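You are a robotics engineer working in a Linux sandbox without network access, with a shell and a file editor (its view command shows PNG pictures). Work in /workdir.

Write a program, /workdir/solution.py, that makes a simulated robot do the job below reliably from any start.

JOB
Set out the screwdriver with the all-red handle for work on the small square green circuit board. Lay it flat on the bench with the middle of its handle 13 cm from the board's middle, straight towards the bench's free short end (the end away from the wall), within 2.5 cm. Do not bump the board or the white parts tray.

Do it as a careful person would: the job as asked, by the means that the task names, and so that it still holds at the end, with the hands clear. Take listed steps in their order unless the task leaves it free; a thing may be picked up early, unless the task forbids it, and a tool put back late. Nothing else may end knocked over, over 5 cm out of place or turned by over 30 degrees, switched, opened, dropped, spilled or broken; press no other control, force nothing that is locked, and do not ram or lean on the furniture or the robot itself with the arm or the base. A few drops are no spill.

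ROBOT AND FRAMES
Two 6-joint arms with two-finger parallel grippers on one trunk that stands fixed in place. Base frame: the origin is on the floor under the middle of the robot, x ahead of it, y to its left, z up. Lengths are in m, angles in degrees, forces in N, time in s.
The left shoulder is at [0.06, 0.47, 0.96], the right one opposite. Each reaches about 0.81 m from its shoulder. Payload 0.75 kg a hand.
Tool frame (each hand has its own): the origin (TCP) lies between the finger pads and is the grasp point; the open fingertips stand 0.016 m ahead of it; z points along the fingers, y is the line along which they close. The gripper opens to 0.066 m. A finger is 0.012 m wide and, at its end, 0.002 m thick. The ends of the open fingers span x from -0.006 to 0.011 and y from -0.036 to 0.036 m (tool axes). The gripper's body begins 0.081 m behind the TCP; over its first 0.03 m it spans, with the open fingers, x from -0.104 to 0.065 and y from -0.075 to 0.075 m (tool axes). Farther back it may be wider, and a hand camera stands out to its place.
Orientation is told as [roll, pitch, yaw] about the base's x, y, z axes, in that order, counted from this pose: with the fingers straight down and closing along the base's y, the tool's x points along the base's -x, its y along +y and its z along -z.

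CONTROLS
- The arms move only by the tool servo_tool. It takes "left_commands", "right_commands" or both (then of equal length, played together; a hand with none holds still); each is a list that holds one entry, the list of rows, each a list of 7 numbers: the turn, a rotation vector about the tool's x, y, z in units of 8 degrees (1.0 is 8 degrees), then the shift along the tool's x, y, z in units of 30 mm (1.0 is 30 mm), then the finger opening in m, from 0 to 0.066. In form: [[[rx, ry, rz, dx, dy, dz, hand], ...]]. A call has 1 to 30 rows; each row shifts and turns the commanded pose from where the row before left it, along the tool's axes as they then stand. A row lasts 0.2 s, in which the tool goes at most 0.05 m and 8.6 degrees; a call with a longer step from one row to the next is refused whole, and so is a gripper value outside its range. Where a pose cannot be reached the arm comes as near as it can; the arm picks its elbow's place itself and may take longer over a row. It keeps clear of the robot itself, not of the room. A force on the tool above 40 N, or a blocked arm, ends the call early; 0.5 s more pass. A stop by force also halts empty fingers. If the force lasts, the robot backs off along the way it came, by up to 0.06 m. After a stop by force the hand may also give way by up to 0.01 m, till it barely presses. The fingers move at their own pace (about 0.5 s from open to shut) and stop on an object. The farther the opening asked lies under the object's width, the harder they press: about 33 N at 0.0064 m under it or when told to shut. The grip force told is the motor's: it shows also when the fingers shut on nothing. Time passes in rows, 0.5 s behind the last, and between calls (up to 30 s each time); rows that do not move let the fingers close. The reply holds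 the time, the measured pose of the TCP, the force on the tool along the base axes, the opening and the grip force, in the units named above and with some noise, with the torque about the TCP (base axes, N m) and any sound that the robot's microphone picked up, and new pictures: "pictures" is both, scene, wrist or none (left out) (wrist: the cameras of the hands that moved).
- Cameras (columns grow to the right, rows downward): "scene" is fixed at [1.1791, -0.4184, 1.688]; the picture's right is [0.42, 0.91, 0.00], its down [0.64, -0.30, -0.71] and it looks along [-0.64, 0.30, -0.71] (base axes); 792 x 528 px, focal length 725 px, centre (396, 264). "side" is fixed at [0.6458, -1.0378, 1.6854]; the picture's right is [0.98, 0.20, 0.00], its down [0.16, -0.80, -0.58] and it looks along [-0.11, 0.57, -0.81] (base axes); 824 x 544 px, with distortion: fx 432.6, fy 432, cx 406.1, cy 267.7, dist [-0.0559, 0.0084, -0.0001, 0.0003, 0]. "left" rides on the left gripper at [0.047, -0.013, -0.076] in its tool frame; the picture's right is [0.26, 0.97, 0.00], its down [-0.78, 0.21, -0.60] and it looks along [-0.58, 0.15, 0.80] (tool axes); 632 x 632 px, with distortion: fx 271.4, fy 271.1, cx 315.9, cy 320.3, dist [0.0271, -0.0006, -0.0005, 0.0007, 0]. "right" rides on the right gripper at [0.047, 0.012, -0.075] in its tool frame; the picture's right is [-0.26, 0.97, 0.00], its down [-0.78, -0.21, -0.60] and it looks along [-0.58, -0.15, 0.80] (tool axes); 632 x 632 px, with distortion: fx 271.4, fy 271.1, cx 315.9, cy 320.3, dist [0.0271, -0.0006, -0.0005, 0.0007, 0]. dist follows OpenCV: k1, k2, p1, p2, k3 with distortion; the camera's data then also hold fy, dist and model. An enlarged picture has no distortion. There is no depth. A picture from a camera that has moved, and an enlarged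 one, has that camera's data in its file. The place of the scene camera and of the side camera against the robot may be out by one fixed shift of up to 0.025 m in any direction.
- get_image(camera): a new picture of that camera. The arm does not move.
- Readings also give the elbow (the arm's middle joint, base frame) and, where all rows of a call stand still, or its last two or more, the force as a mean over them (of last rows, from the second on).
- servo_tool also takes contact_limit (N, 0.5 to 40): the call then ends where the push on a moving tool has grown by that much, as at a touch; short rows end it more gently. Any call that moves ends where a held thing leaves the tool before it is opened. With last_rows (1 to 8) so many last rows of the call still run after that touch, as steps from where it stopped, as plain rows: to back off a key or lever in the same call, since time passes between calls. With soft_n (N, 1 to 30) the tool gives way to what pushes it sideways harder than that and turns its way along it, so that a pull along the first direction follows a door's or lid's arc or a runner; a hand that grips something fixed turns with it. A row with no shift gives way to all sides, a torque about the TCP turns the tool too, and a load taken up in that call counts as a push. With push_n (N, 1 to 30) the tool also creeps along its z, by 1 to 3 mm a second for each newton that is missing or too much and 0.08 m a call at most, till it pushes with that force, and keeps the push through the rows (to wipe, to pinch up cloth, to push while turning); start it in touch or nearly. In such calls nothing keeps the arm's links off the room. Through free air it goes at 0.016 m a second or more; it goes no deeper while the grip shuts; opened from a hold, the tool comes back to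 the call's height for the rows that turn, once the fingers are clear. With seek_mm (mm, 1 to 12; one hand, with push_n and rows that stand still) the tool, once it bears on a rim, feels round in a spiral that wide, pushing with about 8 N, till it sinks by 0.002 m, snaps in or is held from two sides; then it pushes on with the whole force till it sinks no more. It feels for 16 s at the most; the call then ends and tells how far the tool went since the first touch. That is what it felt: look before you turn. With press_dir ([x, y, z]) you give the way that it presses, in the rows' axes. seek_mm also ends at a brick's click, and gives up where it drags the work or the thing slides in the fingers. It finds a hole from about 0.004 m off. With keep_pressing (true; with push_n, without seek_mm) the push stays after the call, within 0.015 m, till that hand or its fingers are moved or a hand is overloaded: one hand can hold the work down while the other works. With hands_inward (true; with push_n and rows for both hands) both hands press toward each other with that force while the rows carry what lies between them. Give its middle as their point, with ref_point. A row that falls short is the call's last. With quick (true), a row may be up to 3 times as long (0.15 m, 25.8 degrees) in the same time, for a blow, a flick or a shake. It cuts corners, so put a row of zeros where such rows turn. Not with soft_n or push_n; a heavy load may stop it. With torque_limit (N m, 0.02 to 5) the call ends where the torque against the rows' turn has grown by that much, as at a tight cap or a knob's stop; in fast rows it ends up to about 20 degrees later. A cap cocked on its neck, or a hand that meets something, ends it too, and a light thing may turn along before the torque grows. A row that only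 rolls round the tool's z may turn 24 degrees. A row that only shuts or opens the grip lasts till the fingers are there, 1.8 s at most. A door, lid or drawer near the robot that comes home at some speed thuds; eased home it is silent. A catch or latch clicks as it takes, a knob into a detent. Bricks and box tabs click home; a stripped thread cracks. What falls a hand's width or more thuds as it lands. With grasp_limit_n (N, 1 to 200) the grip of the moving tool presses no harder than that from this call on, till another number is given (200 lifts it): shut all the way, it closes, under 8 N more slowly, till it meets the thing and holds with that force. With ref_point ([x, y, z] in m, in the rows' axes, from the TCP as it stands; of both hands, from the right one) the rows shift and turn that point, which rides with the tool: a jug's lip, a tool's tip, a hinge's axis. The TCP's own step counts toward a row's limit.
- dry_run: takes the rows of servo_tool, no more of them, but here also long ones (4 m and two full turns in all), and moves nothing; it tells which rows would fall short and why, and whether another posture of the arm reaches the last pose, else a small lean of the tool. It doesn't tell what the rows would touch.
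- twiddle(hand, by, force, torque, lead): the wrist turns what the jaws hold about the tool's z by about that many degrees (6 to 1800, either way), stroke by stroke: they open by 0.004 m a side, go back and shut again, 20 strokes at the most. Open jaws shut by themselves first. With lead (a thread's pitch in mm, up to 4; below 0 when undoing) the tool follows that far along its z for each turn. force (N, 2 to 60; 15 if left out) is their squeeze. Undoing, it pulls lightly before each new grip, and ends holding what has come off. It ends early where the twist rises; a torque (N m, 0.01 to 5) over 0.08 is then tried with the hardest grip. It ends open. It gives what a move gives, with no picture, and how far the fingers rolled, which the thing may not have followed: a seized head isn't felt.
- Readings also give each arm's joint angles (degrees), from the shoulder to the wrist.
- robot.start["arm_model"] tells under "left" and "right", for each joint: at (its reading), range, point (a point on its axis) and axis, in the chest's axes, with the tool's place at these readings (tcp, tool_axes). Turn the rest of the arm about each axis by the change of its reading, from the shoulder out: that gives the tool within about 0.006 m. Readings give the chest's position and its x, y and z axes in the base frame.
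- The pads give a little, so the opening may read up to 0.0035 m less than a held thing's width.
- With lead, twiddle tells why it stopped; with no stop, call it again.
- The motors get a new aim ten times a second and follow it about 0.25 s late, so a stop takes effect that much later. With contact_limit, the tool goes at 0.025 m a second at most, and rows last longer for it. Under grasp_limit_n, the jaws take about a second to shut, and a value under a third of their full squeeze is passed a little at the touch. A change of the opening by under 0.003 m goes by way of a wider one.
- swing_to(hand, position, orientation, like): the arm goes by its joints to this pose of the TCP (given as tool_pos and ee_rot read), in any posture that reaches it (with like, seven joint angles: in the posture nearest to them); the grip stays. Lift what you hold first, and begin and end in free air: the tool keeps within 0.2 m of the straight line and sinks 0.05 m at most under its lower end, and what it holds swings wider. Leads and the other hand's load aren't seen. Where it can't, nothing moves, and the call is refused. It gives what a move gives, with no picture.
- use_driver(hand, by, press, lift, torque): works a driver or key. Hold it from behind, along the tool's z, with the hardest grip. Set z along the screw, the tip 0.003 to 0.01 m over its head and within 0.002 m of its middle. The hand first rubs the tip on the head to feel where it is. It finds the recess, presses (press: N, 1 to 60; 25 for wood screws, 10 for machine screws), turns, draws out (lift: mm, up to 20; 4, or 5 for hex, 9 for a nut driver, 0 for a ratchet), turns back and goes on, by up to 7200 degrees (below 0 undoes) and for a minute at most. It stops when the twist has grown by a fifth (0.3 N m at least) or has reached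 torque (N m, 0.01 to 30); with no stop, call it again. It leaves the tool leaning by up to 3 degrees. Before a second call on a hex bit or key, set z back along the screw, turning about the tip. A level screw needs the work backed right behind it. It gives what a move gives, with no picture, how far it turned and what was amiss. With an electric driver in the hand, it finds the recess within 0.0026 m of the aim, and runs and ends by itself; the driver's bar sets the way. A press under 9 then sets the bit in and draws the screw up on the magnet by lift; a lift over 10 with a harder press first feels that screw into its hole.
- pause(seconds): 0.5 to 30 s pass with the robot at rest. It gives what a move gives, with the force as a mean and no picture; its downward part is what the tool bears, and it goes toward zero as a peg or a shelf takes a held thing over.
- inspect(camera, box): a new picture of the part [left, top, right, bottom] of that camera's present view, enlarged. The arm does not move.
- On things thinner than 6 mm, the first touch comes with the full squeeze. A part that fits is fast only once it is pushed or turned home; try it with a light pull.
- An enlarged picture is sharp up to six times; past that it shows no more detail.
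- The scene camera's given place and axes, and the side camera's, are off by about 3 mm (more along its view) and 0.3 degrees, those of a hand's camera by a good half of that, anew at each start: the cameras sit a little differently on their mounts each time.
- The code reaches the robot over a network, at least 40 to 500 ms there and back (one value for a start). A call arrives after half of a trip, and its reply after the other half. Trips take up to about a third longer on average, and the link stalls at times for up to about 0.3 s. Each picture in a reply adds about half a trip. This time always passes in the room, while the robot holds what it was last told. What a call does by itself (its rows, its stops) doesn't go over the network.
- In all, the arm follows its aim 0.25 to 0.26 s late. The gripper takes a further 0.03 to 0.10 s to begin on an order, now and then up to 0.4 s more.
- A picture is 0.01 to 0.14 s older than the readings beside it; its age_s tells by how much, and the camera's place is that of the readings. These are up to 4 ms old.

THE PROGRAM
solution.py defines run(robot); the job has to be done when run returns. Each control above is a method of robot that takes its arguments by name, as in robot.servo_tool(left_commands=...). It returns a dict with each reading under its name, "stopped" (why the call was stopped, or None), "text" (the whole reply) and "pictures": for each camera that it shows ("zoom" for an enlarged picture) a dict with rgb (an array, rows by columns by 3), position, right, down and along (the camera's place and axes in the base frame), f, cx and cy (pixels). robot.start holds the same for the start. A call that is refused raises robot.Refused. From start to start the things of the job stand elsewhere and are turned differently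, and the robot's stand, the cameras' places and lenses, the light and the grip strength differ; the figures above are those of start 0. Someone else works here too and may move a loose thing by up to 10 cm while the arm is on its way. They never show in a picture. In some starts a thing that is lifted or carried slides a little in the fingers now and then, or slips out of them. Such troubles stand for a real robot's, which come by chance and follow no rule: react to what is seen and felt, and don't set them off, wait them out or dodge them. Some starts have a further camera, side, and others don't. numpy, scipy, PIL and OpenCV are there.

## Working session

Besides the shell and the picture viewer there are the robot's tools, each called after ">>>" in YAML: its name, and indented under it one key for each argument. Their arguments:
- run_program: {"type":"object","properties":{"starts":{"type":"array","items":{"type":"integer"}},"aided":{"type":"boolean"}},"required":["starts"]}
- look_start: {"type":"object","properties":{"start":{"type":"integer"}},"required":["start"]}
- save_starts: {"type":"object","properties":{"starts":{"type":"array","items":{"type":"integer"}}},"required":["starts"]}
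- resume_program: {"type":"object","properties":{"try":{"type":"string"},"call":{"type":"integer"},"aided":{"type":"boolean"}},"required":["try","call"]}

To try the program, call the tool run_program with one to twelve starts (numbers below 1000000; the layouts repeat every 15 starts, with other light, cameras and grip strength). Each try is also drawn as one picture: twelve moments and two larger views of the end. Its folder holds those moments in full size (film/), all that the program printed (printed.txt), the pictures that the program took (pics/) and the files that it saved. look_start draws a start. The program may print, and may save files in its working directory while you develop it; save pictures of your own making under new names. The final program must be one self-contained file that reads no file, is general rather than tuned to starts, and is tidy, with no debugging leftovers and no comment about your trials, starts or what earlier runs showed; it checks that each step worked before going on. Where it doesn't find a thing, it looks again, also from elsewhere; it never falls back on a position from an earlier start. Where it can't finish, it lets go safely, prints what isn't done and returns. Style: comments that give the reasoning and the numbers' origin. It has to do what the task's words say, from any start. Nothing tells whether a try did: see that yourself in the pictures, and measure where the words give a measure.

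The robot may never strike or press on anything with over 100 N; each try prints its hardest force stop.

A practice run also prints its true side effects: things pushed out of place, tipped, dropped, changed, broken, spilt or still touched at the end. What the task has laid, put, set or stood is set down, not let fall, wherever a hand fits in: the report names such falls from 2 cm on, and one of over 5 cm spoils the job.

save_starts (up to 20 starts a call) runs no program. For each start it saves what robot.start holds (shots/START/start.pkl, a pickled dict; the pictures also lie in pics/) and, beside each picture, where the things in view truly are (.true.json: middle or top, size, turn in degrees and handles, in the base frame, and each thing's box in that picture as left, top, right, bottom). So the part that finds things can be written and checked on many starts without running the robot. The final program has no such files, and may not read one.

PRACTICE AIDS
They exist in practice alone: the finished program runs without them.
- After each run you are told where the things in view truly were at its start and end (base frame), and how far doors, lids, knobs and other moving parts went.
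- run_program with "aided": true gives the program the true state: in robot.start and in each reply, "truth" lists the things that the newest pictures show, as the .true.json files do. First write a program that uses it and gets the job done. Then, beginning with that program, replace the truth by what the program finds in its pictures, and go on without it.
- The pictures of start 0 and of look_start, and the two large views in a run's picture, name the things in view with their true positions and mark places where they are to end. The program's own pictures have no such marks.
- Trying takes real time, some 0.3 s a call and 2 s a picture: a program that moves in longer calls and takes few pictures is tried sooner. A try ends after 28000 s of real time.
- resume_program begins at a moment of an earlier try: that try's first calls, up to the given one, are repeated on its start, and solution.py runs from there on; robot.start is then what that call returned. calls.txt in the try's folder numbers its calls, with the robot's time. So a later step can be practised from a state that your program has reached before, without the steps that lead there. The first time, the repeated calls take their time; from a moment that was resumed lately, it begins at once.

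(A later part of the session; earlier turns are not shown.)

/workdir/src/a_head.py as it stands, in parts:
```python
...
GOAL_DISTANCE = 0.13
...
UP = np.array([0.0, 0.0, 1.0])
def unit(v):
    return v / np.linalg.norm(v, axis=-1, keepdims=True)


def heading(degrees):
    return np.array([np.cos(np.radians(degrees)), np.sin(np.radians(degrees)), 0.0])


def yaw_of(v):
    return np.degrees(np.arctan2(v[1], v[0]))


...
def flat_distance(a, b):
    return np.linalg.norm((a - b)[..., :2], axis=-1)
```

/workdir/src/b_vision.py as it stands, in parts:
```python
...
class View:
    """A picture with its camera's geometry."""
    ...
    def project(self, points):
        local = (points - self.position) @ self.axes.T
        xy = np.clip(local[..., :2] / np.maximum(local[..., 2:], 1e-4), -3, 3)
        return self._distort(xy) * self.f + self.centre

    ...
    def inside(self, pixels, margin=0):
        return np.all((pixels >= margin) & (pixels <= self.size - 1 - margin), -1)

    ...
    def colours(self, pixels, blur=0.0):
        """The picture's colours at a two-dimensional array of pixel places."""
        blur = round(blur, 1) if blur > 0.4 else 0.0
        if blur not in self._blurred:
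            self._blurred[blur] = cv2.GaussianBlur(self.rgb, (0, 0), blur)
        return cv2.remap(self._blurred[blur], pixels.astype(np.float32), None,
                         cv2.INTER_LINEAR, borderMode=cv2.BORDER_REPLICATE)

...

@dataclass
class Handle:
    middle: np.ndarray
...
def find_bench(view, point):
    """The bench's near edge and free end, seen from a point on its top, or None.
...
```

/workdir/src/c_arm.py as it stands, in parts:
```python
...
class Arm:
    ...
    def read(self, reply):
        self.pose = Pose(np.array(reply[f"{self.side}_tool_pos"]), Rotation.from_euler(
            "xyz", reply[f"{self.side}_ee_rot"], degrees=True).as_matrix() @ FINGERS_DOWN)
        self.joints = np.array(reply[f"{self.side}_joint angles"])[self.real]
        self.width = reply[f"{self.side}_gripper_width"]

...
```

View /workdir/start0/pics/000_scene.png

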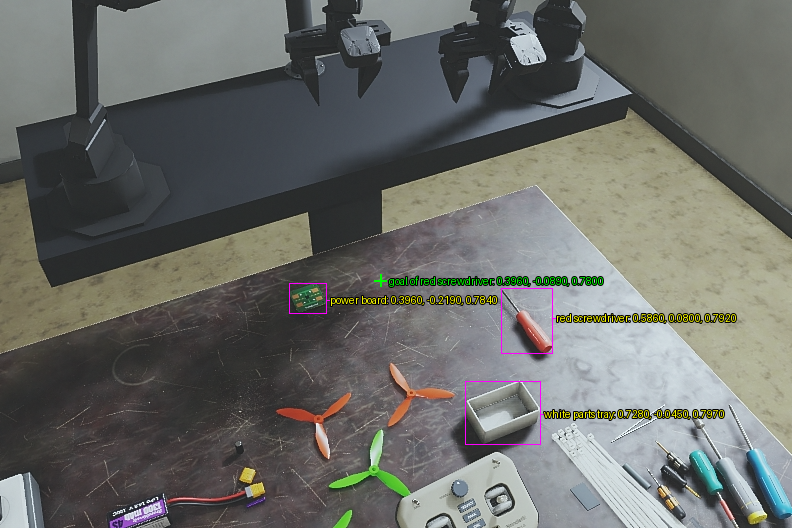

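View /workdir/start0/pics/000_side.png

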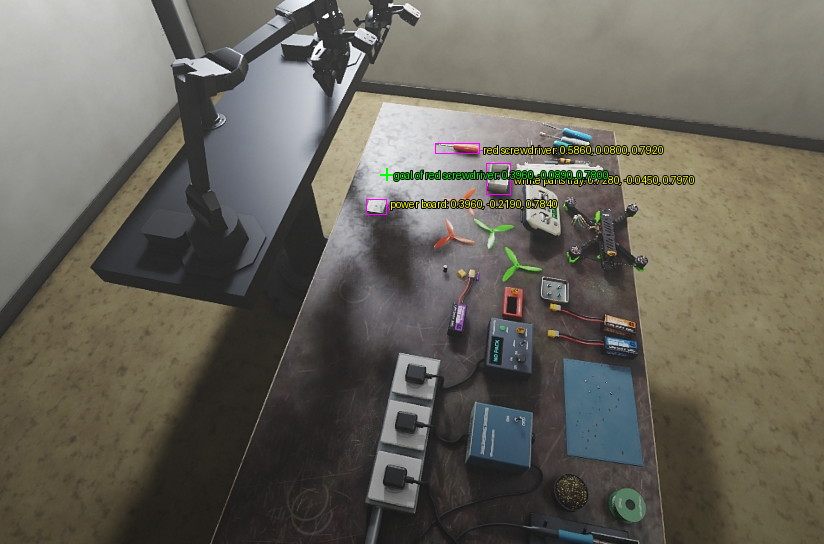

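```bash
cd /workdir && cat t5.py && echo ------- && cat t1.py && echo ------ && cat mont.py && cat runs/007_start0/printed.txt && ls runs/007_start0 runs/007_start0/* | head -60
```

```text
from t1 import *
import json,sys
from multiprocessing import Pool
cv2.setNumThreads(1)
def one(i):
    s=pickle.load(open(f'shots/{i}/start.pkl','rb')); out=[]
    T={}
    for cam in s['pictures']: T.update({t['name']:t for t in json.load(open(f'shots/{i}/pics/000_{cam}.true.json'))['things']})
    c=np.array(T['red screwdriver']['centre'])+[.0295,0,0]; b=np.array(T['power board']['centre']); tr=np.array(T['white parts tray']['centre'])
    e=T['bare bench edge']['top']; corner=np.array([e[0]-.125,e[1]+.58,0])
    for cam in ('scene','side'):
        v=View(s['pictures'][cam]); C=np.array([.55,0,.78]); t0=time.time()
        H=handle_candidates(v,C+[0,0,.012],.6); B=board_candidates(v,C,.6,.002); R=tray_candidates(v,(c+b)/2*[1,1,0]+[.05,0,.78],.36,.002)
        def rank(L,t): 
            k=[j for j,x in enumerate(L) if flat_distance(x.middle,t)<.055]; return k[0] if k else -1
        rb,rt=rank(B,b),rank(R,tr)
        bb=B[rb].middle if rb>=0 else b*[1,1,0]+[0,0,.78]
        be=find_bench(v,bb)
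        out.append(dict(i=i,cam=cam,h=rank(H,c),b=rb,bs=B[rb].score if rb>=0 else 0,bo=max([x.score for j,x in enumerate(B) if j!=rb],default=0),t=rt,ts=R[rt].score if rt>=0 else 0,to=max([x.score for j,x in enumerate(R) if j!=rt],default=0),
          be=None if be is None else (round(yaw_of(be.free_way)-90,2),((be.corner-bb)-(corner-b))[:2]*1000),dt=time.time()-t0))
    return out
if __name__=='__main__':
    A=[x for o in Pool(2).map(one,range(60)) for x in o]
    for x in A:
        if x['h']!=0 or x['b']!=0 or x['t']!=0 or x['be'] is None or abs(x['be'][0])>1 or x['bs']<.6: print({k:(round(float(v),2) if isinstance(v,(float,np.floating)) else v) for k,v in x.items()})
    for k in ('bs','bo','ts','to','dt'): print(k,np.round(np.percentile([x[k] for x in A],[0,10,50,90,100])*100))
    print(np.percentile([x['be'][1] for x in A if x['be']],[0,10,50,90,100],axis=0).T)
-------
import pickle,glob,time,numpy as np,cv2
from vis import *
from mont import mont
np.set_printoptions(suppress=True,precision=1,linewidth=200)
def draw(v,h):
    im=np.ascontiguousarray(v.rgb[...,::-1]).astype(np.uint8)
    if h is not None:
        o,n,w=handle_outline(v,h)
        for p in o: cv2.circle(im,tuple(np.round(p*16).astype(int)),16,(255,255,0),-1,cv2.LINE_AA,4)
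    return im
if __name__=='__main__':
  for f in sorted(glob.glob('runs/003_*/z.pkl')):
    d=pickle.load(open(f,'rb'));T=d['truth']
    for cam in ('scene','side'):
        if (cam,'red screwdriver') not in d['zoom']: continue
        v=View(d['zoom'][cam,'red screwdriver']); c=np.array(T['red screwdriver']['centre'])+[.0295,0,0]
        t=time.time();h=find_handle(v,c,.07,.015,.3);t=time.time()-t
        if h is None: print(f,cam,'none');continue
        b=np.array(T['power board']['centre']);b[2]=h.middle[2]-HANDLE_RADIUS+BOARD_TOP
        B=board_candidates(View(d['zoom'][cam,'power board']),b,.09,.001)
        print(f[9:16],cam,'%.2f %.1fs'%(h.score,t),(h.middle-c)*1000,'yaw %.1f'%yaw_of(h.axis),'board %.2f'%B[0][0],'rel err',((h.middle-c)-(B[0][1]-b))[:2]*1000)
------
import sys,cv2,numpy as np
def mont(files,out,cols=3,w=520):
    ims=[]
    for f in files:
        im=cv2.imread(f) if isinstance(f,str) else f
        im=cv2.resize(im,(w,int(im.shape[0]*w/im.shape[1])),interpolation=cv2.INTER_AREA)
        if isinstance(f,str): cv2.putText(im,'/'.join(f.split('/')[1::2]),(5,15),0,.5,(0,255,255),1)
        ims.append(im)
    rows=[]
    for k in range(0,len(ims),cols):
        b=ims[k:k+cols]; H=max(i.shape[0] for i in b)
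        b=[np.pad(i,((0,H-i.shape[0]),(0,0),(0,0))) for i in b]
        while len(b)<cols:b.append(b[0]*0)
        rows.append(np.hstack(b))
    cv2.imwrite(out,np.vstack(rows))
if __name__=='__main__': mont(sys.argv[4:],sys.argv[1],int(sys.argv[2]),int(sys.argv[3]))
left 40 0 0.5738046874078726
hover err [-1.3 -1.1  0.7] [ 0.3  0.3 -0.2] q [ 47.2  41.2  64.4 -36.7  51.2  64.9] F [-16.0, 16.3, -0.2] w 0.066
   hover score 0.78 fit-true [ 8.5 -1.1  8.6] yaw -4.1 tilt 4.0 in tool [ 12.8   0.7 134.1] [0.586, 0.08, 0.792] -180.0 0
mid err [-1.4 -1.1  1.6] [ 0.1 -0.  -0.2] q [ 44.2  48.1  59.7 -35.5  45.3  59.6] F [-12.9, 11.8, 2.5] w 0.066
   mid score 0.88 fit-true [ 4.3 -3.8  5.3] yaw -4.2 tilt 3.8 in tool [18.3  0.9 81.3] [0.586, 0.08, 0.792] -180.0 0
near err [-0.6  0.7 -0.3] [-0.1  0.3  0.2] q [ 43.   54.8  54.4 -35.4  43.7  58.7] F [-18.6, 17.0, 3.9] w 0.044
   near score 0.88 fit-true [ 1.4 -7.3  4.3] yaw -4.2 tilt 3.2 in tool [ 9.1 -3.4 39.1] [0.586, 0.08, 0.792] -180.0 0
low err [1.  0.9 0.5] [-0.1  0.1  0. ] q [ 42.6  58.8  50.1 -35.3  43.7  58.3] F [-20.3, 18.0, 4.6] w 0.044
   low score 0.74 fit-true [ 0.8 -9.   3.7] yaw -4.1 tilt 3.1 in tool [ 5.1 -2.4 19.5] [0.586, 0.08, 0.792] -180.0 0
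down err [1.1 0.1 0.1] [ 0.3 -0.5 -0.3] q [ 42.6  60.5  48.7 -36.1  43.   59.5] F [-20.7, 20.4, 3.9] w 0.044
   down score 0.66 fit-true [ 0.4 -9.5  3.7] yaw -4.0 tilt 3.3 in tool [ 2.6 -0.6 10.2] [0.586, 0.08, 0.792] -180.0 0
width 0.0249 32.9
   shut score 0.53 fit-true [-0.2 -9.6  4.2] yaw -4.2 tilt 3.6 in tool [ 2.1  0.7 10.2] [0.587, 0.08, 0.792] 180.0 2
lift err [ 0.1 -0.5 -1.6] [ 0.1 -0.1  0.1] q [ 44.1  54.1  55.8 -37.3  43.1  61.6] F [21.7, -19.8, -9.4] w 0.0249
   lift score 0.83 fit-true [-0.2 -9.2  4.6] yaw -4.5 tilt 3.7 in tool [ 2.2  0.6 10.1] [0.567, 0.079, 0.82] 180.0 2
carry err [-2.1  1.4 -2.6] [-0.3  0.4  0.1] q [ 58.1  45.2  73.9   8.6  21.3 -11.8] F [-9.8, 17.4, 2.2] w 0.0249
   carry score 0.76 fit-true [-10.4  -5.1  -5.7] yaw -62.9 tilt 2.2 in tool [2.8 0.7 9.9] [0.388, -0.057, 0.827] 123.0 5
put 0.012 err [-1.2 -0.9 -0.2] [-0.2  0.   0.2] q [ 58.2  46.9  73.7   9.7  19.3 -13. ] F [-7.6, 11.0, 3.9] w 0.0249
   put score 0.74 fit-true [-11.3  -5.4  -5.7] yaw -63.0 tilt 3.0 in tool [ 3.1  0.9 10.2] [0.39, -0.059, 0.813] 123.0 6
put 0.006 err [-2.3 -2.   0.7] [ 0.2 -0.1  0.1] q [ 58.1  47.5  73.6  11.5  18.8 -14.7] F [-10.8, 13.6, 3.0] w 0.0249
   put score 0.74 fit-true [-11.3  -5.3  -5.5] yaw -63.2 tilt 3.0 in tool [3.  1.2 9.9] [0.389, -0.06, 0.808] 123.0 6
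put 0.002 err [-1.8 -1.   1.2] [ 0.2 -0.1 -0.2] q [ 58.1  47.8  73.8  11.7  18.3 -14.6] F [3.1, -4.7, 5.6] w 0.0249
   put score 0.72 fit-true [-10.9  -5.5  -5.1] yaw -62.9 tilt 3.2 in tool [ 2.9  1.  10.1] [0.389, -0.059, 0.804] 123.0 6
put -0.002 err [-2.1 -0.1  0.3] [0.1 0.  0.6] q [ 58.1  48.2  74.   11.9  17.8 -15.6] F [3.2, -4.6, 4.3] w 0.0249
   put score 0.71 fit-true [-12.3  -5.5  -4.8] yaw -63.5 tilt 2.7 in tool [2.9 0.9 9.9] [0.39, -0.058, 0.799] 123.0 6
put -0.006 err [-0.6 -0.1  0.1] [-0.   0.1  0.5] q [ 58.   48.8  73.7  11.3  17.5 -15.1] F [-5.2, 7.8, 4.3] w 0.0249
   put score 0.70 fit-true [-11.8  -5.7  -5.1] yaw -63.3 tilt 2.9 in tool [ 2.8  0.8 10.1] [0.391, -0.058, 0.795] 123.0 6
put -0.010 err [-1.6 -0.5 -0.5] [ 0.2  0.2 -0. ] q [ 58.   49.3  73.6  12.6  17.3 -15.8] F [-12.1, 16.8, 4.3] w 0.0249
   put score 0.62 fit-true [-11.2  -6.3  -6.1] yaw -63.2 tilt 3.3 in tool [ 2.7  1.3 10.7] [0.39, -0.058, 0.791] 123.0 5
   open score 0.63 fit-true [-12.7  -6.1  -7.8] yaw -63.6 tilt -2.0 in tool [ 3.4  1.  11.9] [0.392, -0.059, 0.792] 123.0 0
up err [-1.8  1.3 -1.6] [0.2 0.3 0.3] q [ 58.   41.2  72.2   8.4  27.  -11.7] F [-0.8, 3.2, -8.9] w 0.0438
   up score 0.00 fit-true [-12.7  -6.1  -7.8] yaw -63.6 tilt -2.0 in tool [52.3  2.4 73.2] [0.392, -0.059, 0.792] 123.0 0
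runs/007_start0/calls.txt
runs/007_start0/film.png
runs/007_start0/log.pkl
runs/007_start0/printed.txt
runs/007_start0/solution.py

runs/007_start0:
calls.txt
film
film.png
log.pkl
pics
printed.txt
solution.py

runs/007_start0/film:
00_0s.png
01_5s.png
02_12s.png
03_12s.png
04_18s.png
05_23s.png
06_31s.png
07_37s.png
08_43s.png
09_43s.png
10_51s.png
11_51s.png

runs/007_start0/pics:
000_left.json
000_left.png
000_right.json
000_right.png
000_scene.json
000_scene.png
000_side.json
000_side.png
004_left.json
004_left.png
007_left.json
007_left.png
009_left.json
009_left.png
012_left.json
012_left.png
014_left.json
014_left.png
017_left.json
017_left.png
019_left.json
019_left.png
022_left.json
022_left.png
024_left.json
024_left.png
026_left.json
026_left.png
029_left.json
029_left.png
```

```bash
cd /workdir && cat src/a_head.py src/b_vision.py > vis.py && cat > t6.py <<'EOF'
from t1 import *
import json,sys
from multiprocessing import Pool
cv2.setNumThreads(1)
def load(i):
    s=pickle.load(open(f'shots/{i}/start.pkl','rb')); T={}
    for cam in s['pictures']: T.update({t['name']:t for t in json.load(open(f'shots/{i}/pics/000_{cam}.true.json'))['things']})
    return s,T
def one(i):
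    s,T=load(i); out=[]
    b=np.array(T['power board']['centre']);b[2]=.78
    e=T['bare bench edge']['top']; corner=np.array([e[0]-.125,e[1]+.62,0])
    for cam in ('scene','side'):
        v=View(s['pictures'][cam]); t0=time.time()
        be=find_bench(v,b)
        out.append((i,cam,None if be is None else (round(yaw_of(be.free_way)-90,2),(be.corner-corner)[:2]*1000),time.time()-t0))
    return out
if __name__=='__main__':
    A=[x for o in Pool(2).map(one,range(60)) for x in o]
    for x in A:
        if x[2] is None or abs(x[2][0])>1 or np.abs(x[2][1]).max()>45: print(x[:3])
    print(np.percentile([x[2][1] for x in A if x[2]],[0,10,50,90,100],axis=0).T,np.mean([x[3] for x in A]))
EOF
time python3 t6.py
```

```text
(3, 'scene', (np.float64(-179.5), array([   13.6, -1245.6])))
(4, 'scene', None)
(5, 'side', None)
(7, 'scene', None)
(8, 'scene', None)
(8, 'side', (np.float64(-3.5), array([-1.6, 39.4])))
(10, 'side', None)
(11, 'scene', (np.float64(-3.0), array([-34.6,  29.2])))
(13, 'scene', None)
(14, 'scene', (np.float64(0.5), array([-25.5,  45. ])))
(21, 'scene', (np.float64(-180.0), array([  -19., -1256.])))
(21, 'side', (np.float64(0.5), array([-20.4,  62.8])))
(22, 'side', (np.float64(-4.5), array([ 21. , 160.5])))
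(31, 'side', (np.float64(-180.0), array([   9., -512.])))
(35, 'scene', (np.float64(-181.0), array([  -18.3, -1264.9])))
(37, 'side', None)
(42, 'side', (np.float64(6.25), array([-49.6, -13.4])))
(48, 'scene', None)
(49, 'side', (np.float64(-183.0), array([ -78.3, -554.7])))
(50, 'side', (np.float64(-8.5), array([144.1,  70.9])))
(52, 'side', None)
(57, 'side', (np.float64(-2.0), array([8.1, 6.3])))
(59, 'side', None)
[[  -78.3   -22.8    -4.4    11.6   144.1]
 [-1264.9    -6.1    17.5    32.4   160.5]] 0.5596279263496399
real	0m36.338s
user	1m5.084s
sys	0m2.849s
```

```bash
cd /workdir && python3 mont.py pics/m1.png 3 560 shots/3/pics/000_scene.png shots/4/pics/000_scene.png shots/7/pics/000_scene.png shots/8/pics/000_scene.png shots/11/pics/000_scene.png shots/13/pics/000_scene.png shots/21/pics/000_scene.png shots/35/pics/000_scene.png shots/48/pics/000_scene.png && python3 mont.py pics/m2.png 3 560 shots/5/pics/000_side.png shots/10/pics/000_side.png shots/22/pics/000_side.png shots/31/pics/000_side.png shots/37/pics/000_side.png shots/42/pics/000_side.png shots/49/pics/000_side.png shots/50/pics/000_side.png shots/52/pics/000_side.png
```

```text
(no output)
```

View /workdir/pics/m1.png

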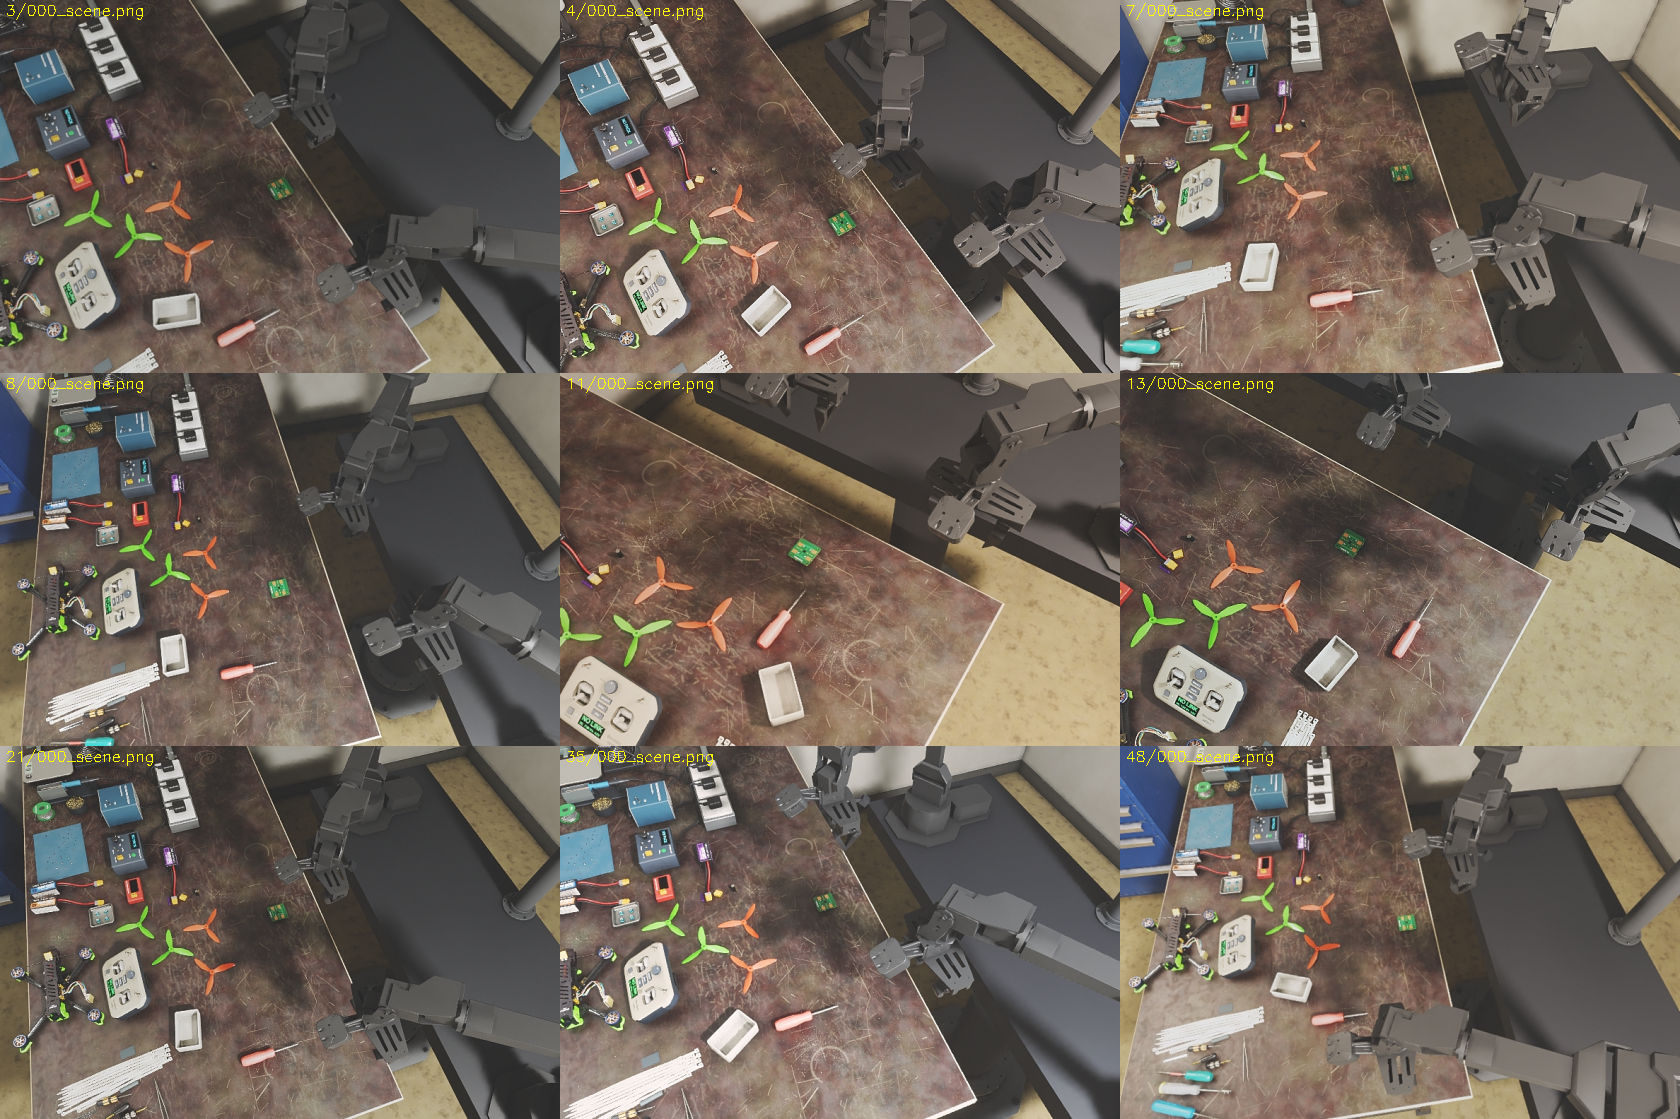

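View /workdir/pics/m2.png

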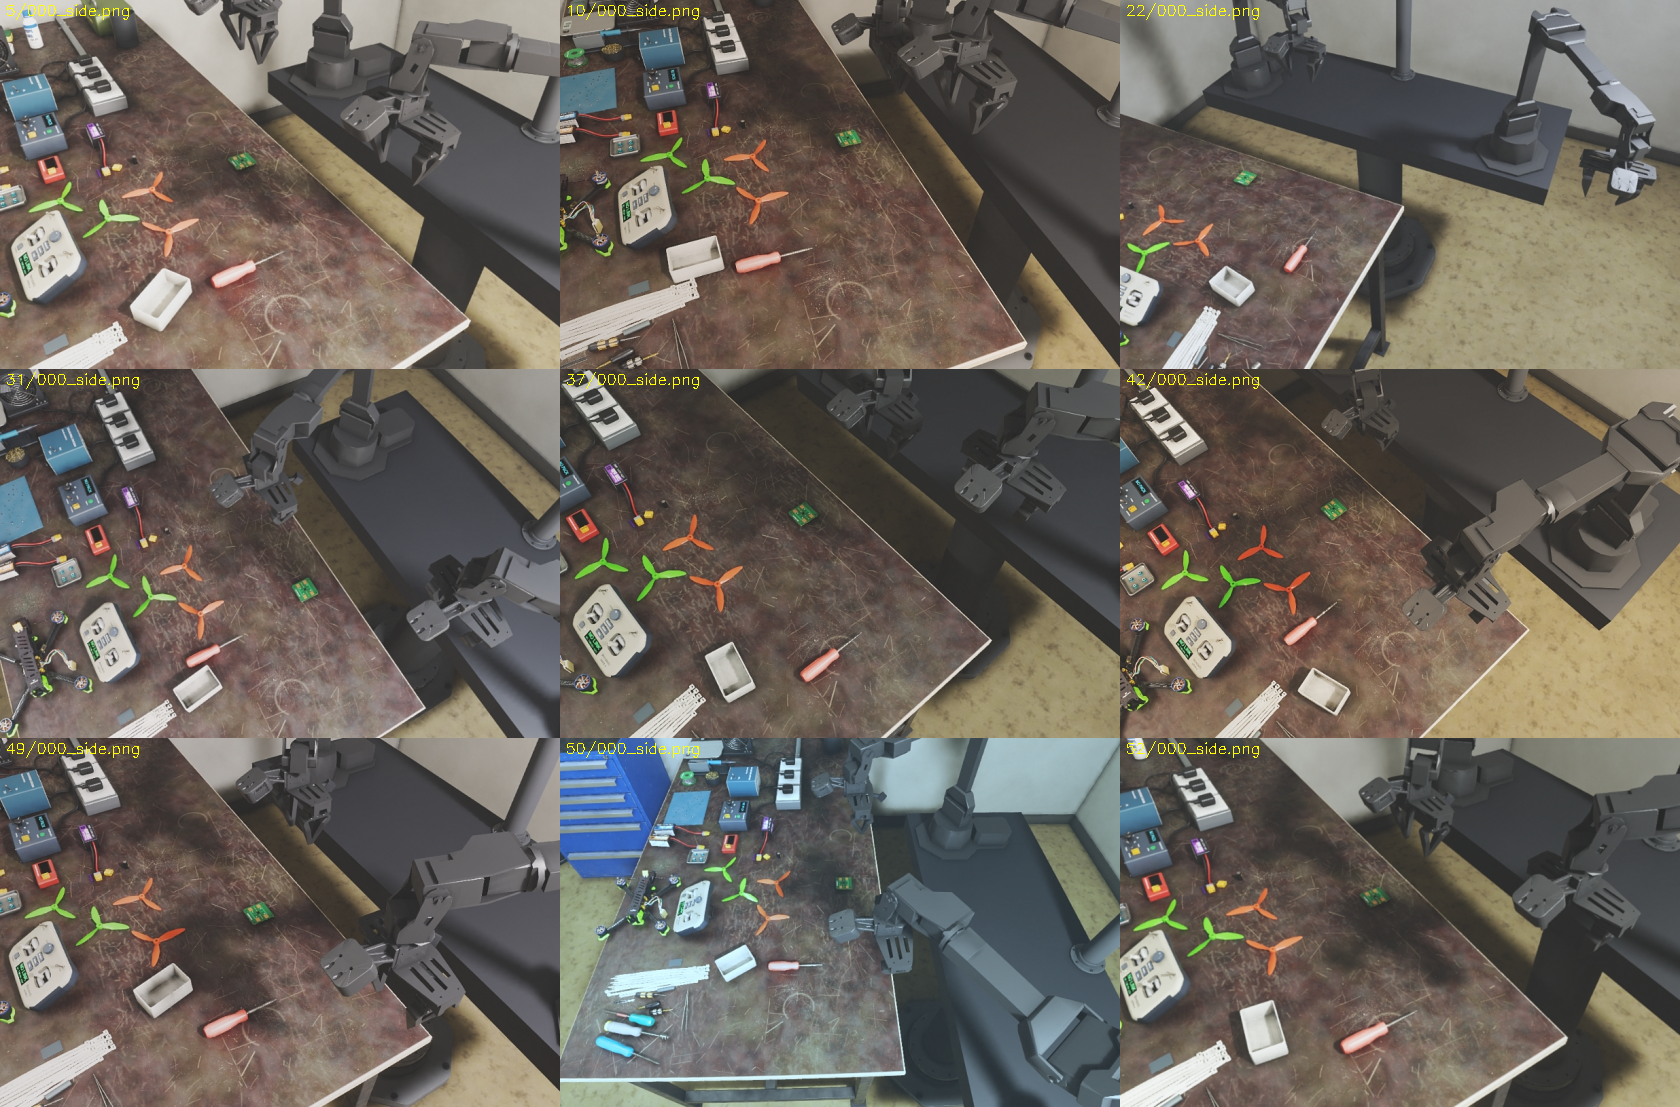

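```bash
cd /workdir && python3 -c "import cv2; print(cv2.__version__, hasattr(cv2,'createLineSegmentDetector'))" && cat > t7.py <<'EOF'
from t6 import *
rows=[]
for i in range(60):
    s,T=load(i); e=T['bare bench edge']['top']; cx,cy=e[0]-.125,e[1]+.62
    for cam in s['pictures']:
        v=View(s['pictures'][cam])
        def reg(y0,y1):
            x,y=np.meshgrid(np.arange(cx+.04,cx+.5,.005),np.arange(y0,y1,.005)); P=np.stack([x,y,0*x+.78],-1)
            px=v.project(P); ok=v.inside(px); c=v.colours(px,1.5)[ok]+15
            return np.c_[np.log(c[:,1]/c[:,2]),np.log(c[:,0]/c[:,1]),c[:,1]-15]
        B,F,W=reg(cy-.7,cy-.04),reg(cy+.06,cy+.5),reg(cy-1.7,cy-1.3)
        if len(B)<200: continue
        m=np.median(B,0)
        f=lambda A:(len(A),*np.round(np.median(A-m*[1,1,0],0)*[100,100,1])) if len(A)>30 else (0,)
        rows.append((i,cam,np.round(m*[100,100,1]),f(F),f(W)))
for k,name in((3,'floor'),(4,'wall')):
  for cams in (('scene','side'),('left','right')):
    A=np.array([r[k] for r in rows if len(r[k])>1 and r[1] in cams]); print(name,cams,len(A)); 
    if len(A):print(np.percentile(A,[0,5,25,50,75,95,100],axis=0).T)
print(np.percentile([r[2] for r in rows],[0,5,50,95,100],axis=0).T)
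EOF
python3 t7.py
```

```text
4.12.0 True
floor ('scene', 'side') 108
[[ 137.   626.7 3476.5 7050.5 8179.5 8277.  8277. ]
 [  -7.     7.    10.8   13.    16.    20.    23. ]
 [ -14.   -12.    -8.    -4.5    0.     5.     7. ]
 [  51.   105.7  126.2  149.5  173.2  190.6  216. ]]
floor ('left', 'right') 68
[[  34.    70.  6304.8 7308.  7765.8 8119.  8184. ]
 [  -4.    -3.     1.     4.     8.2   20.3   24. ]
 [ -10.    -8.7   -6.    -5.    -3.8   -0.4    4. ]
 [  44.    64.1   78.5   98.5  122.5  156.2  192. ]]
wall ('scene', 'side') 36
[[  46.    49.   266.5 1317.5 2902.  7119.8 7440. ]
 [  -7.    -4.2   -4.    -1.5    1.2    4.     4. ]
 [ -14.   -11.8   -6.2   -4.     0.2    8.5   11. ]
 [  35.    57.8   64.    72.5   81.5  106.8  123. ]]
wall ('left', 'right') 45
[[  36.    43.2  105.   239.   446.   794.6 1185. ]
 [ -10.    -8.8   -7.    -6.    -4.    -2.2    0. ]
 [ -12.   -11.8  -10.    -8.    -6.    -3.    -1. ]
 [  42.    47.2   53.    62.    70.   113.2  232. ]]
[[ -4.    0.    7.   13.   15. ]
 [ -2.    2.   10.   19.   26. ]
 [ 75.   81.  103.  176.6 199. ]]
```

```bash
cd /workdir && python3 mont.py pics/m1.png 4 400 shots/3/pics/000_left.png shots/3/pics/000_right.png shots/8/pics/000_left.png shots/8/pics/000_right.png shots/21/pics/000_left.png shots/21/pics/000_right.png shots/48/pics/000_left.png shots/48/pics/000_right.png
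```

```text
(no output)
```

View /workdir/pics/m1.png

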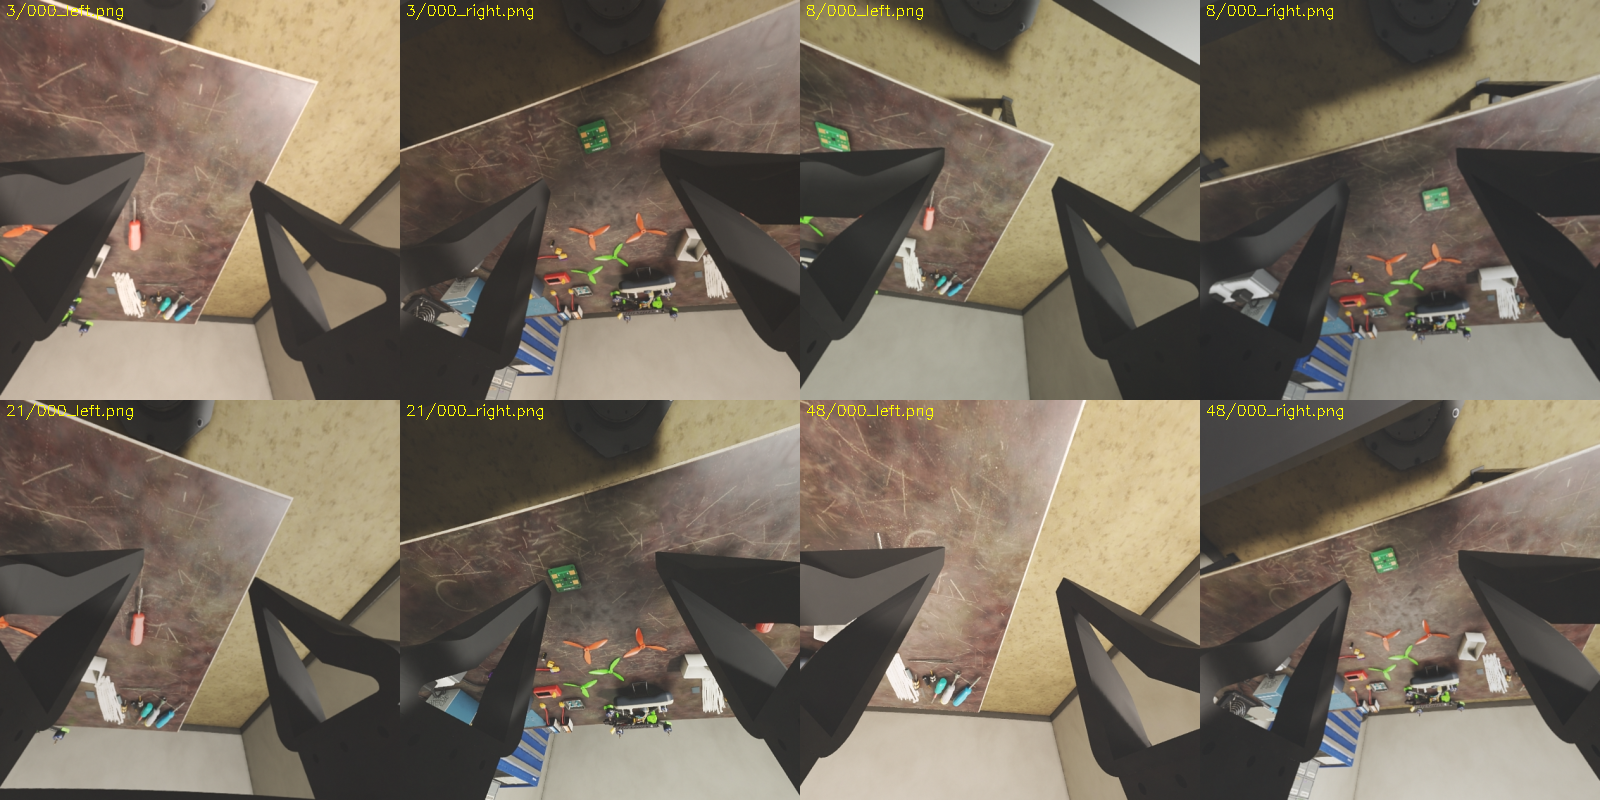

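```bash
cd /workdir && python3 - <<'EOF'
s=open('src/b_vision.py').read()
i=s.index('@dataclass\nclass Bench:')
s=s[:i]+'''def straight_edges(view, height):
    """Both ends of the picture's straight edges of 3 cm or more, taken to lie at that height."""
    grey = np.uint8(np.clip(view.rgb.mean(-1), 0, 255))
    found = cv2.createLineSegmentDetector().detect(grey)[0]
    rays = view.rays(np.zeros((0, 2, 2)) if found is None else found.reshape(-1, 2, 2))
    rays = rays[np.all(rays[..., 2] < -0.25, 1)]  # nearly level rays meet the plane anywhere
    ends = view.position + rays * (height - view.position[2]) / rays[..., 2:]
    return ends[flat_distance(ends[:, 0], ends[:, 1]) > 0.03]


def find_near_edge(view, point):
    """The bench's long edge at the robot, as a point on it and the way inward, or None.

    It is the first long straight line on the way from a point on the bench to the robot.
    """
    ends = straight_edges(view, point[2])
    ends = ends[np.abs(unit(ends[:, 1] - ends[:, 0])[:, 0]) < 0.5]  # the robot faces that edge
    lengths = flat_distance(ends[:, 0], ends[:, 1])
    lines = []
    for seed in ends[lengths > 0.08]:
        pieces = seed[None]
        for _ in range(3):  # fit a line, gather the pieces that lie on it, and fit again
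            points = np.vstack([np.linspace(a, b, int(flat_distance(a, b) / 0.01)) for a, b in pieces])
            middle = points.mean(0)
            inward = np.r_[np.linalg.svd((points - middle)[:, :2], False)[2][1], 0]
            inward *= np.sign(inward[0])
            pieces = np.vstack([[seed], ends[np.abs((ends - middle) @ inward).max(1) < 0.005]])
        covered = len(np.unique(np.round(points[:, 1] / 0.02))) * 0.02
        depth = (point - middle) @ inward
        if covered > 0.3 and 0.015 < depth < 0.45:
            lines.append((depth, covered, point - depth * inward, inward))
    if not lines:
        return None
    nearest = min(line[0] for line in lines)
    return max((line for line in lines if line[0] < nearest + 0.02), key=lambda line: line[1])[2:]


def open_end_length(view, edge, inward, way):
    """The length of the straight edges across the bench beyond which, along way, floor shows.

    The floor is yellower than the bench by 0.1 to 0.2 in log(G / B), the wall by 0.04 at most.
    """
    ends = straight_edges(view, edge[2])
    depth = (ends - edge).mean(1) @ inward
    ends = ends[(np.abs(unit(ends[:, 1] - ends[:, 0]) @ way) < 0.15) & (depth > 0) & (depth < 0.5)
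                & ((ends - edge).mean(1) @ way > GOAL_DISTANCE)]
    length = 0.0
    for a, b in ends:
        pixels = view.project(np.linspace(a, b, 9)[:, None] + np.outer([-0.06, -0.03, 0.03, 0.06], way))
        rgb = view.colours(pixels, 2.0) + 15
        yellow = np.log(rgb[..., 1] / rgb[..., 2])
        floor = yellow[:, 2:].min(1) > yellow[:, :2].max(1) + 0.06
        floor &= (rgb[:, 2:, 0] > 0.9 * rgb[:, 2:, 1]).all(1) & view.inside(pixels).all(1)
        length += flat_distance(a, b) * floor.mean()
    return length


'''
open('src/b_vision.py','w').write(s)
EOF
cat src/a_head.py src/b_vision.py > vis.py && cat > t6.py <<'EOF'
from t1 import *
import json,sys
from multiprocessing import Pool
cv2.setNumThreads(1)
def load(i):
    s=pickle.load(open(f'shots/{i}/start.pkl','rb')); T={}
    for cam in s['pictures']: T.update({t['name']:t for t in json.load(open(f'shots/{i}/pics/000_{cam}.true.json'))['things']})
    return s,T
def one(i):
    s,T=load(i); out=[]
    b=np.array(T['power board']['centre']);b[2]=.78
    e=T['bare bench edge']['top']; cx=e[0]-.125
    for cam in ('scene','side','left','right'):
        v=View(s['pictures'][cam]); t0=time.time()
        be=find_near_edge(v,b)
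        ev=[open_end_length(v,np.array([cx,b[1],.78]),heading(0),heading(w)) for w in (90,-90)]
        out.append((i,cam,None if be is None else (round(float(yaw_of(be[1])),2),round(float(be[0][0]-cx)*1000)),ev,time.time()-t0))
    return out
if __name__=='__main__':
    A=[x for o in Pool(2).map(one,range(60)) for x in o]
    for x in A:
        if x[1] in('scene','side') and (x[2] is None or abs(x[2][0])>1 or np.abs(x[2][1])>40): print(x[:3])
    for cam in ('scene','side','left','right'):
        B=[x for x in A if x[1]==cam]; print(cam,sum(x[2] is None for x in B),np.percentile([x[2] for x in B if x[2]],[0,10,50,90,100],axis=0).T.tolist(),np.mean([x[4] for x in B]))
        print(np.percentile([x[3] for x in B],[0,5,10,25,50,90,100],axis=0).T*100)
    E=np.array([x[3] for x in A]).reshape(60,4,2)
    for name,k in (('all',[0,1,2,3]),('no side',[0,2,3])):
        S=E[:,k].sum(1); print(name,np.percentile(S,[0,5,10,50,90,100],axis=0).T*100)
EOF
time python3 t6.py
```

```text
(33, 'scene', (18.39, 53))
(34, 'side', (19.38, 80))
(43, 'side', (6.11, 118))
(45, 'scene', (5.38, 55))
scene 0 [[-0.42, -0.262, 0.09, 0.41300000000000003, 18.39], [-35.0, -25.0, -8.0, 7.300000000000004, 55.0]] 0.2221936583518982
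[[  0.    1.1   5.9  39.   60.6  98.2 116.5]
 [  0.    0.    0.    0.    0.    3.9  10.5]]
side 0 [[-0.35, -0.18399999999999997, 0.005, 0.29300000000000004, 19.38], [-35.0, -20.2, -7.0, 7.100000000000001, 118.0]] 0.22724125385284424
[[  0.    1.5   6.   35.   55.2 102.  134.2]
 [  0.    0.    0.    0.    0.    9.9  23.1]]
left 2 [[-27.91, -14.056, -12.605, 2.4550000000000014, 18.38], [-183.0, -70.69999999999999, 5.0, 45.300000000000004, 102.0]] 0.14684270620346068
[[  0.8   5.2  20.5  32.   83.6 132.4 148.8]
 [  0.    0.    0.    0.    0.    0.    0. ]]
right 3 [[-2.88, -2.364, 2.08, 13.942, 29.29], [-17.0, -11.0, 2.0, 62.79999999999999, 101.0]] 0.16733105977376303
[[0.  0.  0.  0.  0.  2.9 8.2]
 [0.  0.  0.  0.  0.  1.2 8. ]]
all [[ 32.6 121.5 137.  186.3 269.  335.4]
 [  0.    0.    0.    0.9  11.3  23.8]]
no side [[ 26.   40.7  72.3 129.8 202.1 255. ]
 [  0.    0.    0.    0.    5.5  11.1]]
real	0m24.295s
user	0m44.674s
sys	0m2.040s
```

```bash
cd /workdir && python3 - <<'EOF'
s=open('src/b_vision.py').read()
old=s[s.index("        if covered > 0.3 and 0.015 < depth < 0.45:"):s.index("def open_end_length")]
new='''        if covered > 0.3 and 0.015 < depth < 0.45:
            lines.append((depth, covered, point - depth * inward, inward))
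    # Shorter lines are the arms' outlines and scratches that happen to be in a row.
    lines = [line for line in lines if line[1] > 0.7 * max(line[1] for line in lines)]
    return min(lines, key=lambda line: line[0] - 0.1 * line[1])[2:] if lines else None


'''
s=s.replace(old,new)
open('src/b_vision.py','w').write(s)
EOF
cat src/a_head.py src/b_vision.py > vis.py && python3 t6.py | head -12
```

```text
(1, 'scene', (0.43, -123))
(4, 'side', (-0.08, -106))
(24, 'scene', (0.44, -138))
(26, 'scene', (-0.31, -111))
(30, 'scene', (-0.07, -138))
(32, 'scene', (-0.07, -181))
(34, 'scene', (-0.42, -121))
(49, 'scene', (-0.03, -132))
(54, 'scene', (-0.04, -122))
scene 0 [[-0.42, -0.265, 0.07500000000000001, 0.37300000000000005, 0.92], [-181.0, -121.1, -9.0, 6.100000000000001, 16.0]] 0.22055204709370932
[[  0.    1.1   5.9  39.   60.6  98.2 116.5]
 [  0.    0.    0.    0.    0.    3.9  10.5]]
```

```bash
cd /workdir && python3 - <<'EOF'
s=open('src/b_vision.py').read()
old=s[s.index("def find_near_edge"):s.index("def open_end_length")]
new='''def find_near_edge(view, point):
    """The bench's long edge at the robot, as a point on it and the way inward, or None.

    Of the straight lines between a point on the bench and the robot, it is the one along
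    which a thin pale band runs farthest: the bench's edging.
    """
    ends = straight_edges(view, point[2])
    ends = ends[np.abs(unit(ends[:, 1] - ends[:, 0])[:, 0]) < 0.5]  # the robot faces that edge
    best, longest = None, 0.15
    for seed in ends[flat_distance(ends[:, 0], ends[:, 1]) > 0.08]:
        pieces = seed[None]
        for _ in range(3):  # fit a line, gather the pieces that lie on it, and fit again
            points = np.vstack([np.linspace(a, b, int(flat_distance(a, b) / 0.01)) for a, b in pieces])
            middle = points.mean(0)
            inward = np.r_[np.linalg.svd((points - middle)[:, :2], False)[2][1], 0]
            inward *= np.sign(inward[0])
            pieces = np.vstack([[seed], ends[np.abs((ends - middle) @ inward).max(1) < 0.005]])
        depth = (point - middle) @ inward
        edge = point - depth * inward
        line = edge + np.outer(np.arange(-0.7, 0.7, 0.01), np.cross(UP, inward))
        pixels = view.project(line[:, None] + np.outer(np.arange(-0.012, 0.0125, 0.001), inward))
        blue = view.colours(pixels)[..., 2]  # the yellowish floor is dark in blue
        band = blue[:, 8:-8].max(1) > np.maximum(blue[:, :3].max(1), blue[:, -3:].max(1)) + 15
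        length = 0.01 * np.sum(band & view.inside(pixels).all(1))
        if length > longest and 0.015 < depth < 0.45:
            best, longest = (edge, inward), length
    return best


'''
s=s.replace(old,new)
open('src/b_vision.py','w').write(s)
EOF
cat src/a_head.py src/b_vision.py > vis.py && python3 t6.py | head -32
```

```text
(1, 'scene', (0.43, -123))
(2, 'side', None)
(3, 'side', None)
(4, 'side', None)
(12, 'scene', (0.27, -125))
(12, 'side', None)
(14, 'scene', (0.16, -165))
(15, 'side', None)
(18, 'scene', None)
(20, 'side', None)
(24, 'scene', (0.45, -138))
(26, 'scene', (-0.31, -111))
(27, 'side', None)
(29, 'side', None)
(30, 'scene', (-0.08, -138))
(33, 'side', None)
(34, 'scene', (-0.42, -121))
(44, 'scene', (-0.22, -110))
(47, 'side', None)
(49, 'scene', (-0.03, -132))
(51, 'side', None)
(54, 'scene', (-0.04, -122))
(56, 'side', None)
(57, 'scene', (-0.31, -109))
(58, 'scene', (-0.01, -168))
scene 1 [[-0.42, -0.31, 0.04, 0.31200000000000006, 0.54], [-168.0, -123.4, -10.0, 6.0, 16.0]] 0.22633022864659627
[[  0.    1.1   5.9  39.   60.6  98.2 116.5]
 [  0.    0.    0.    0.    0.    3.9  10.5]]
side 12 [[-0.36, -0.199, 0.005, 0.26, 0.51], [-25.0, -19.3, -6.5, 6.300000000000004, 13.0]] 0.2403523325920105
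[[  0.    1.5   6.   35.   55.2 102.  134.2]
 [  0.    0.    0.    0.    0.    9.9  23.1]]
left 10 [[-6.11, -4.325, -0.395, 3.0020000000000002, 3.75], [-42.0, -27.0, -2.5, 14.100000000000001, 18.0]] 0.14976578950881958
```

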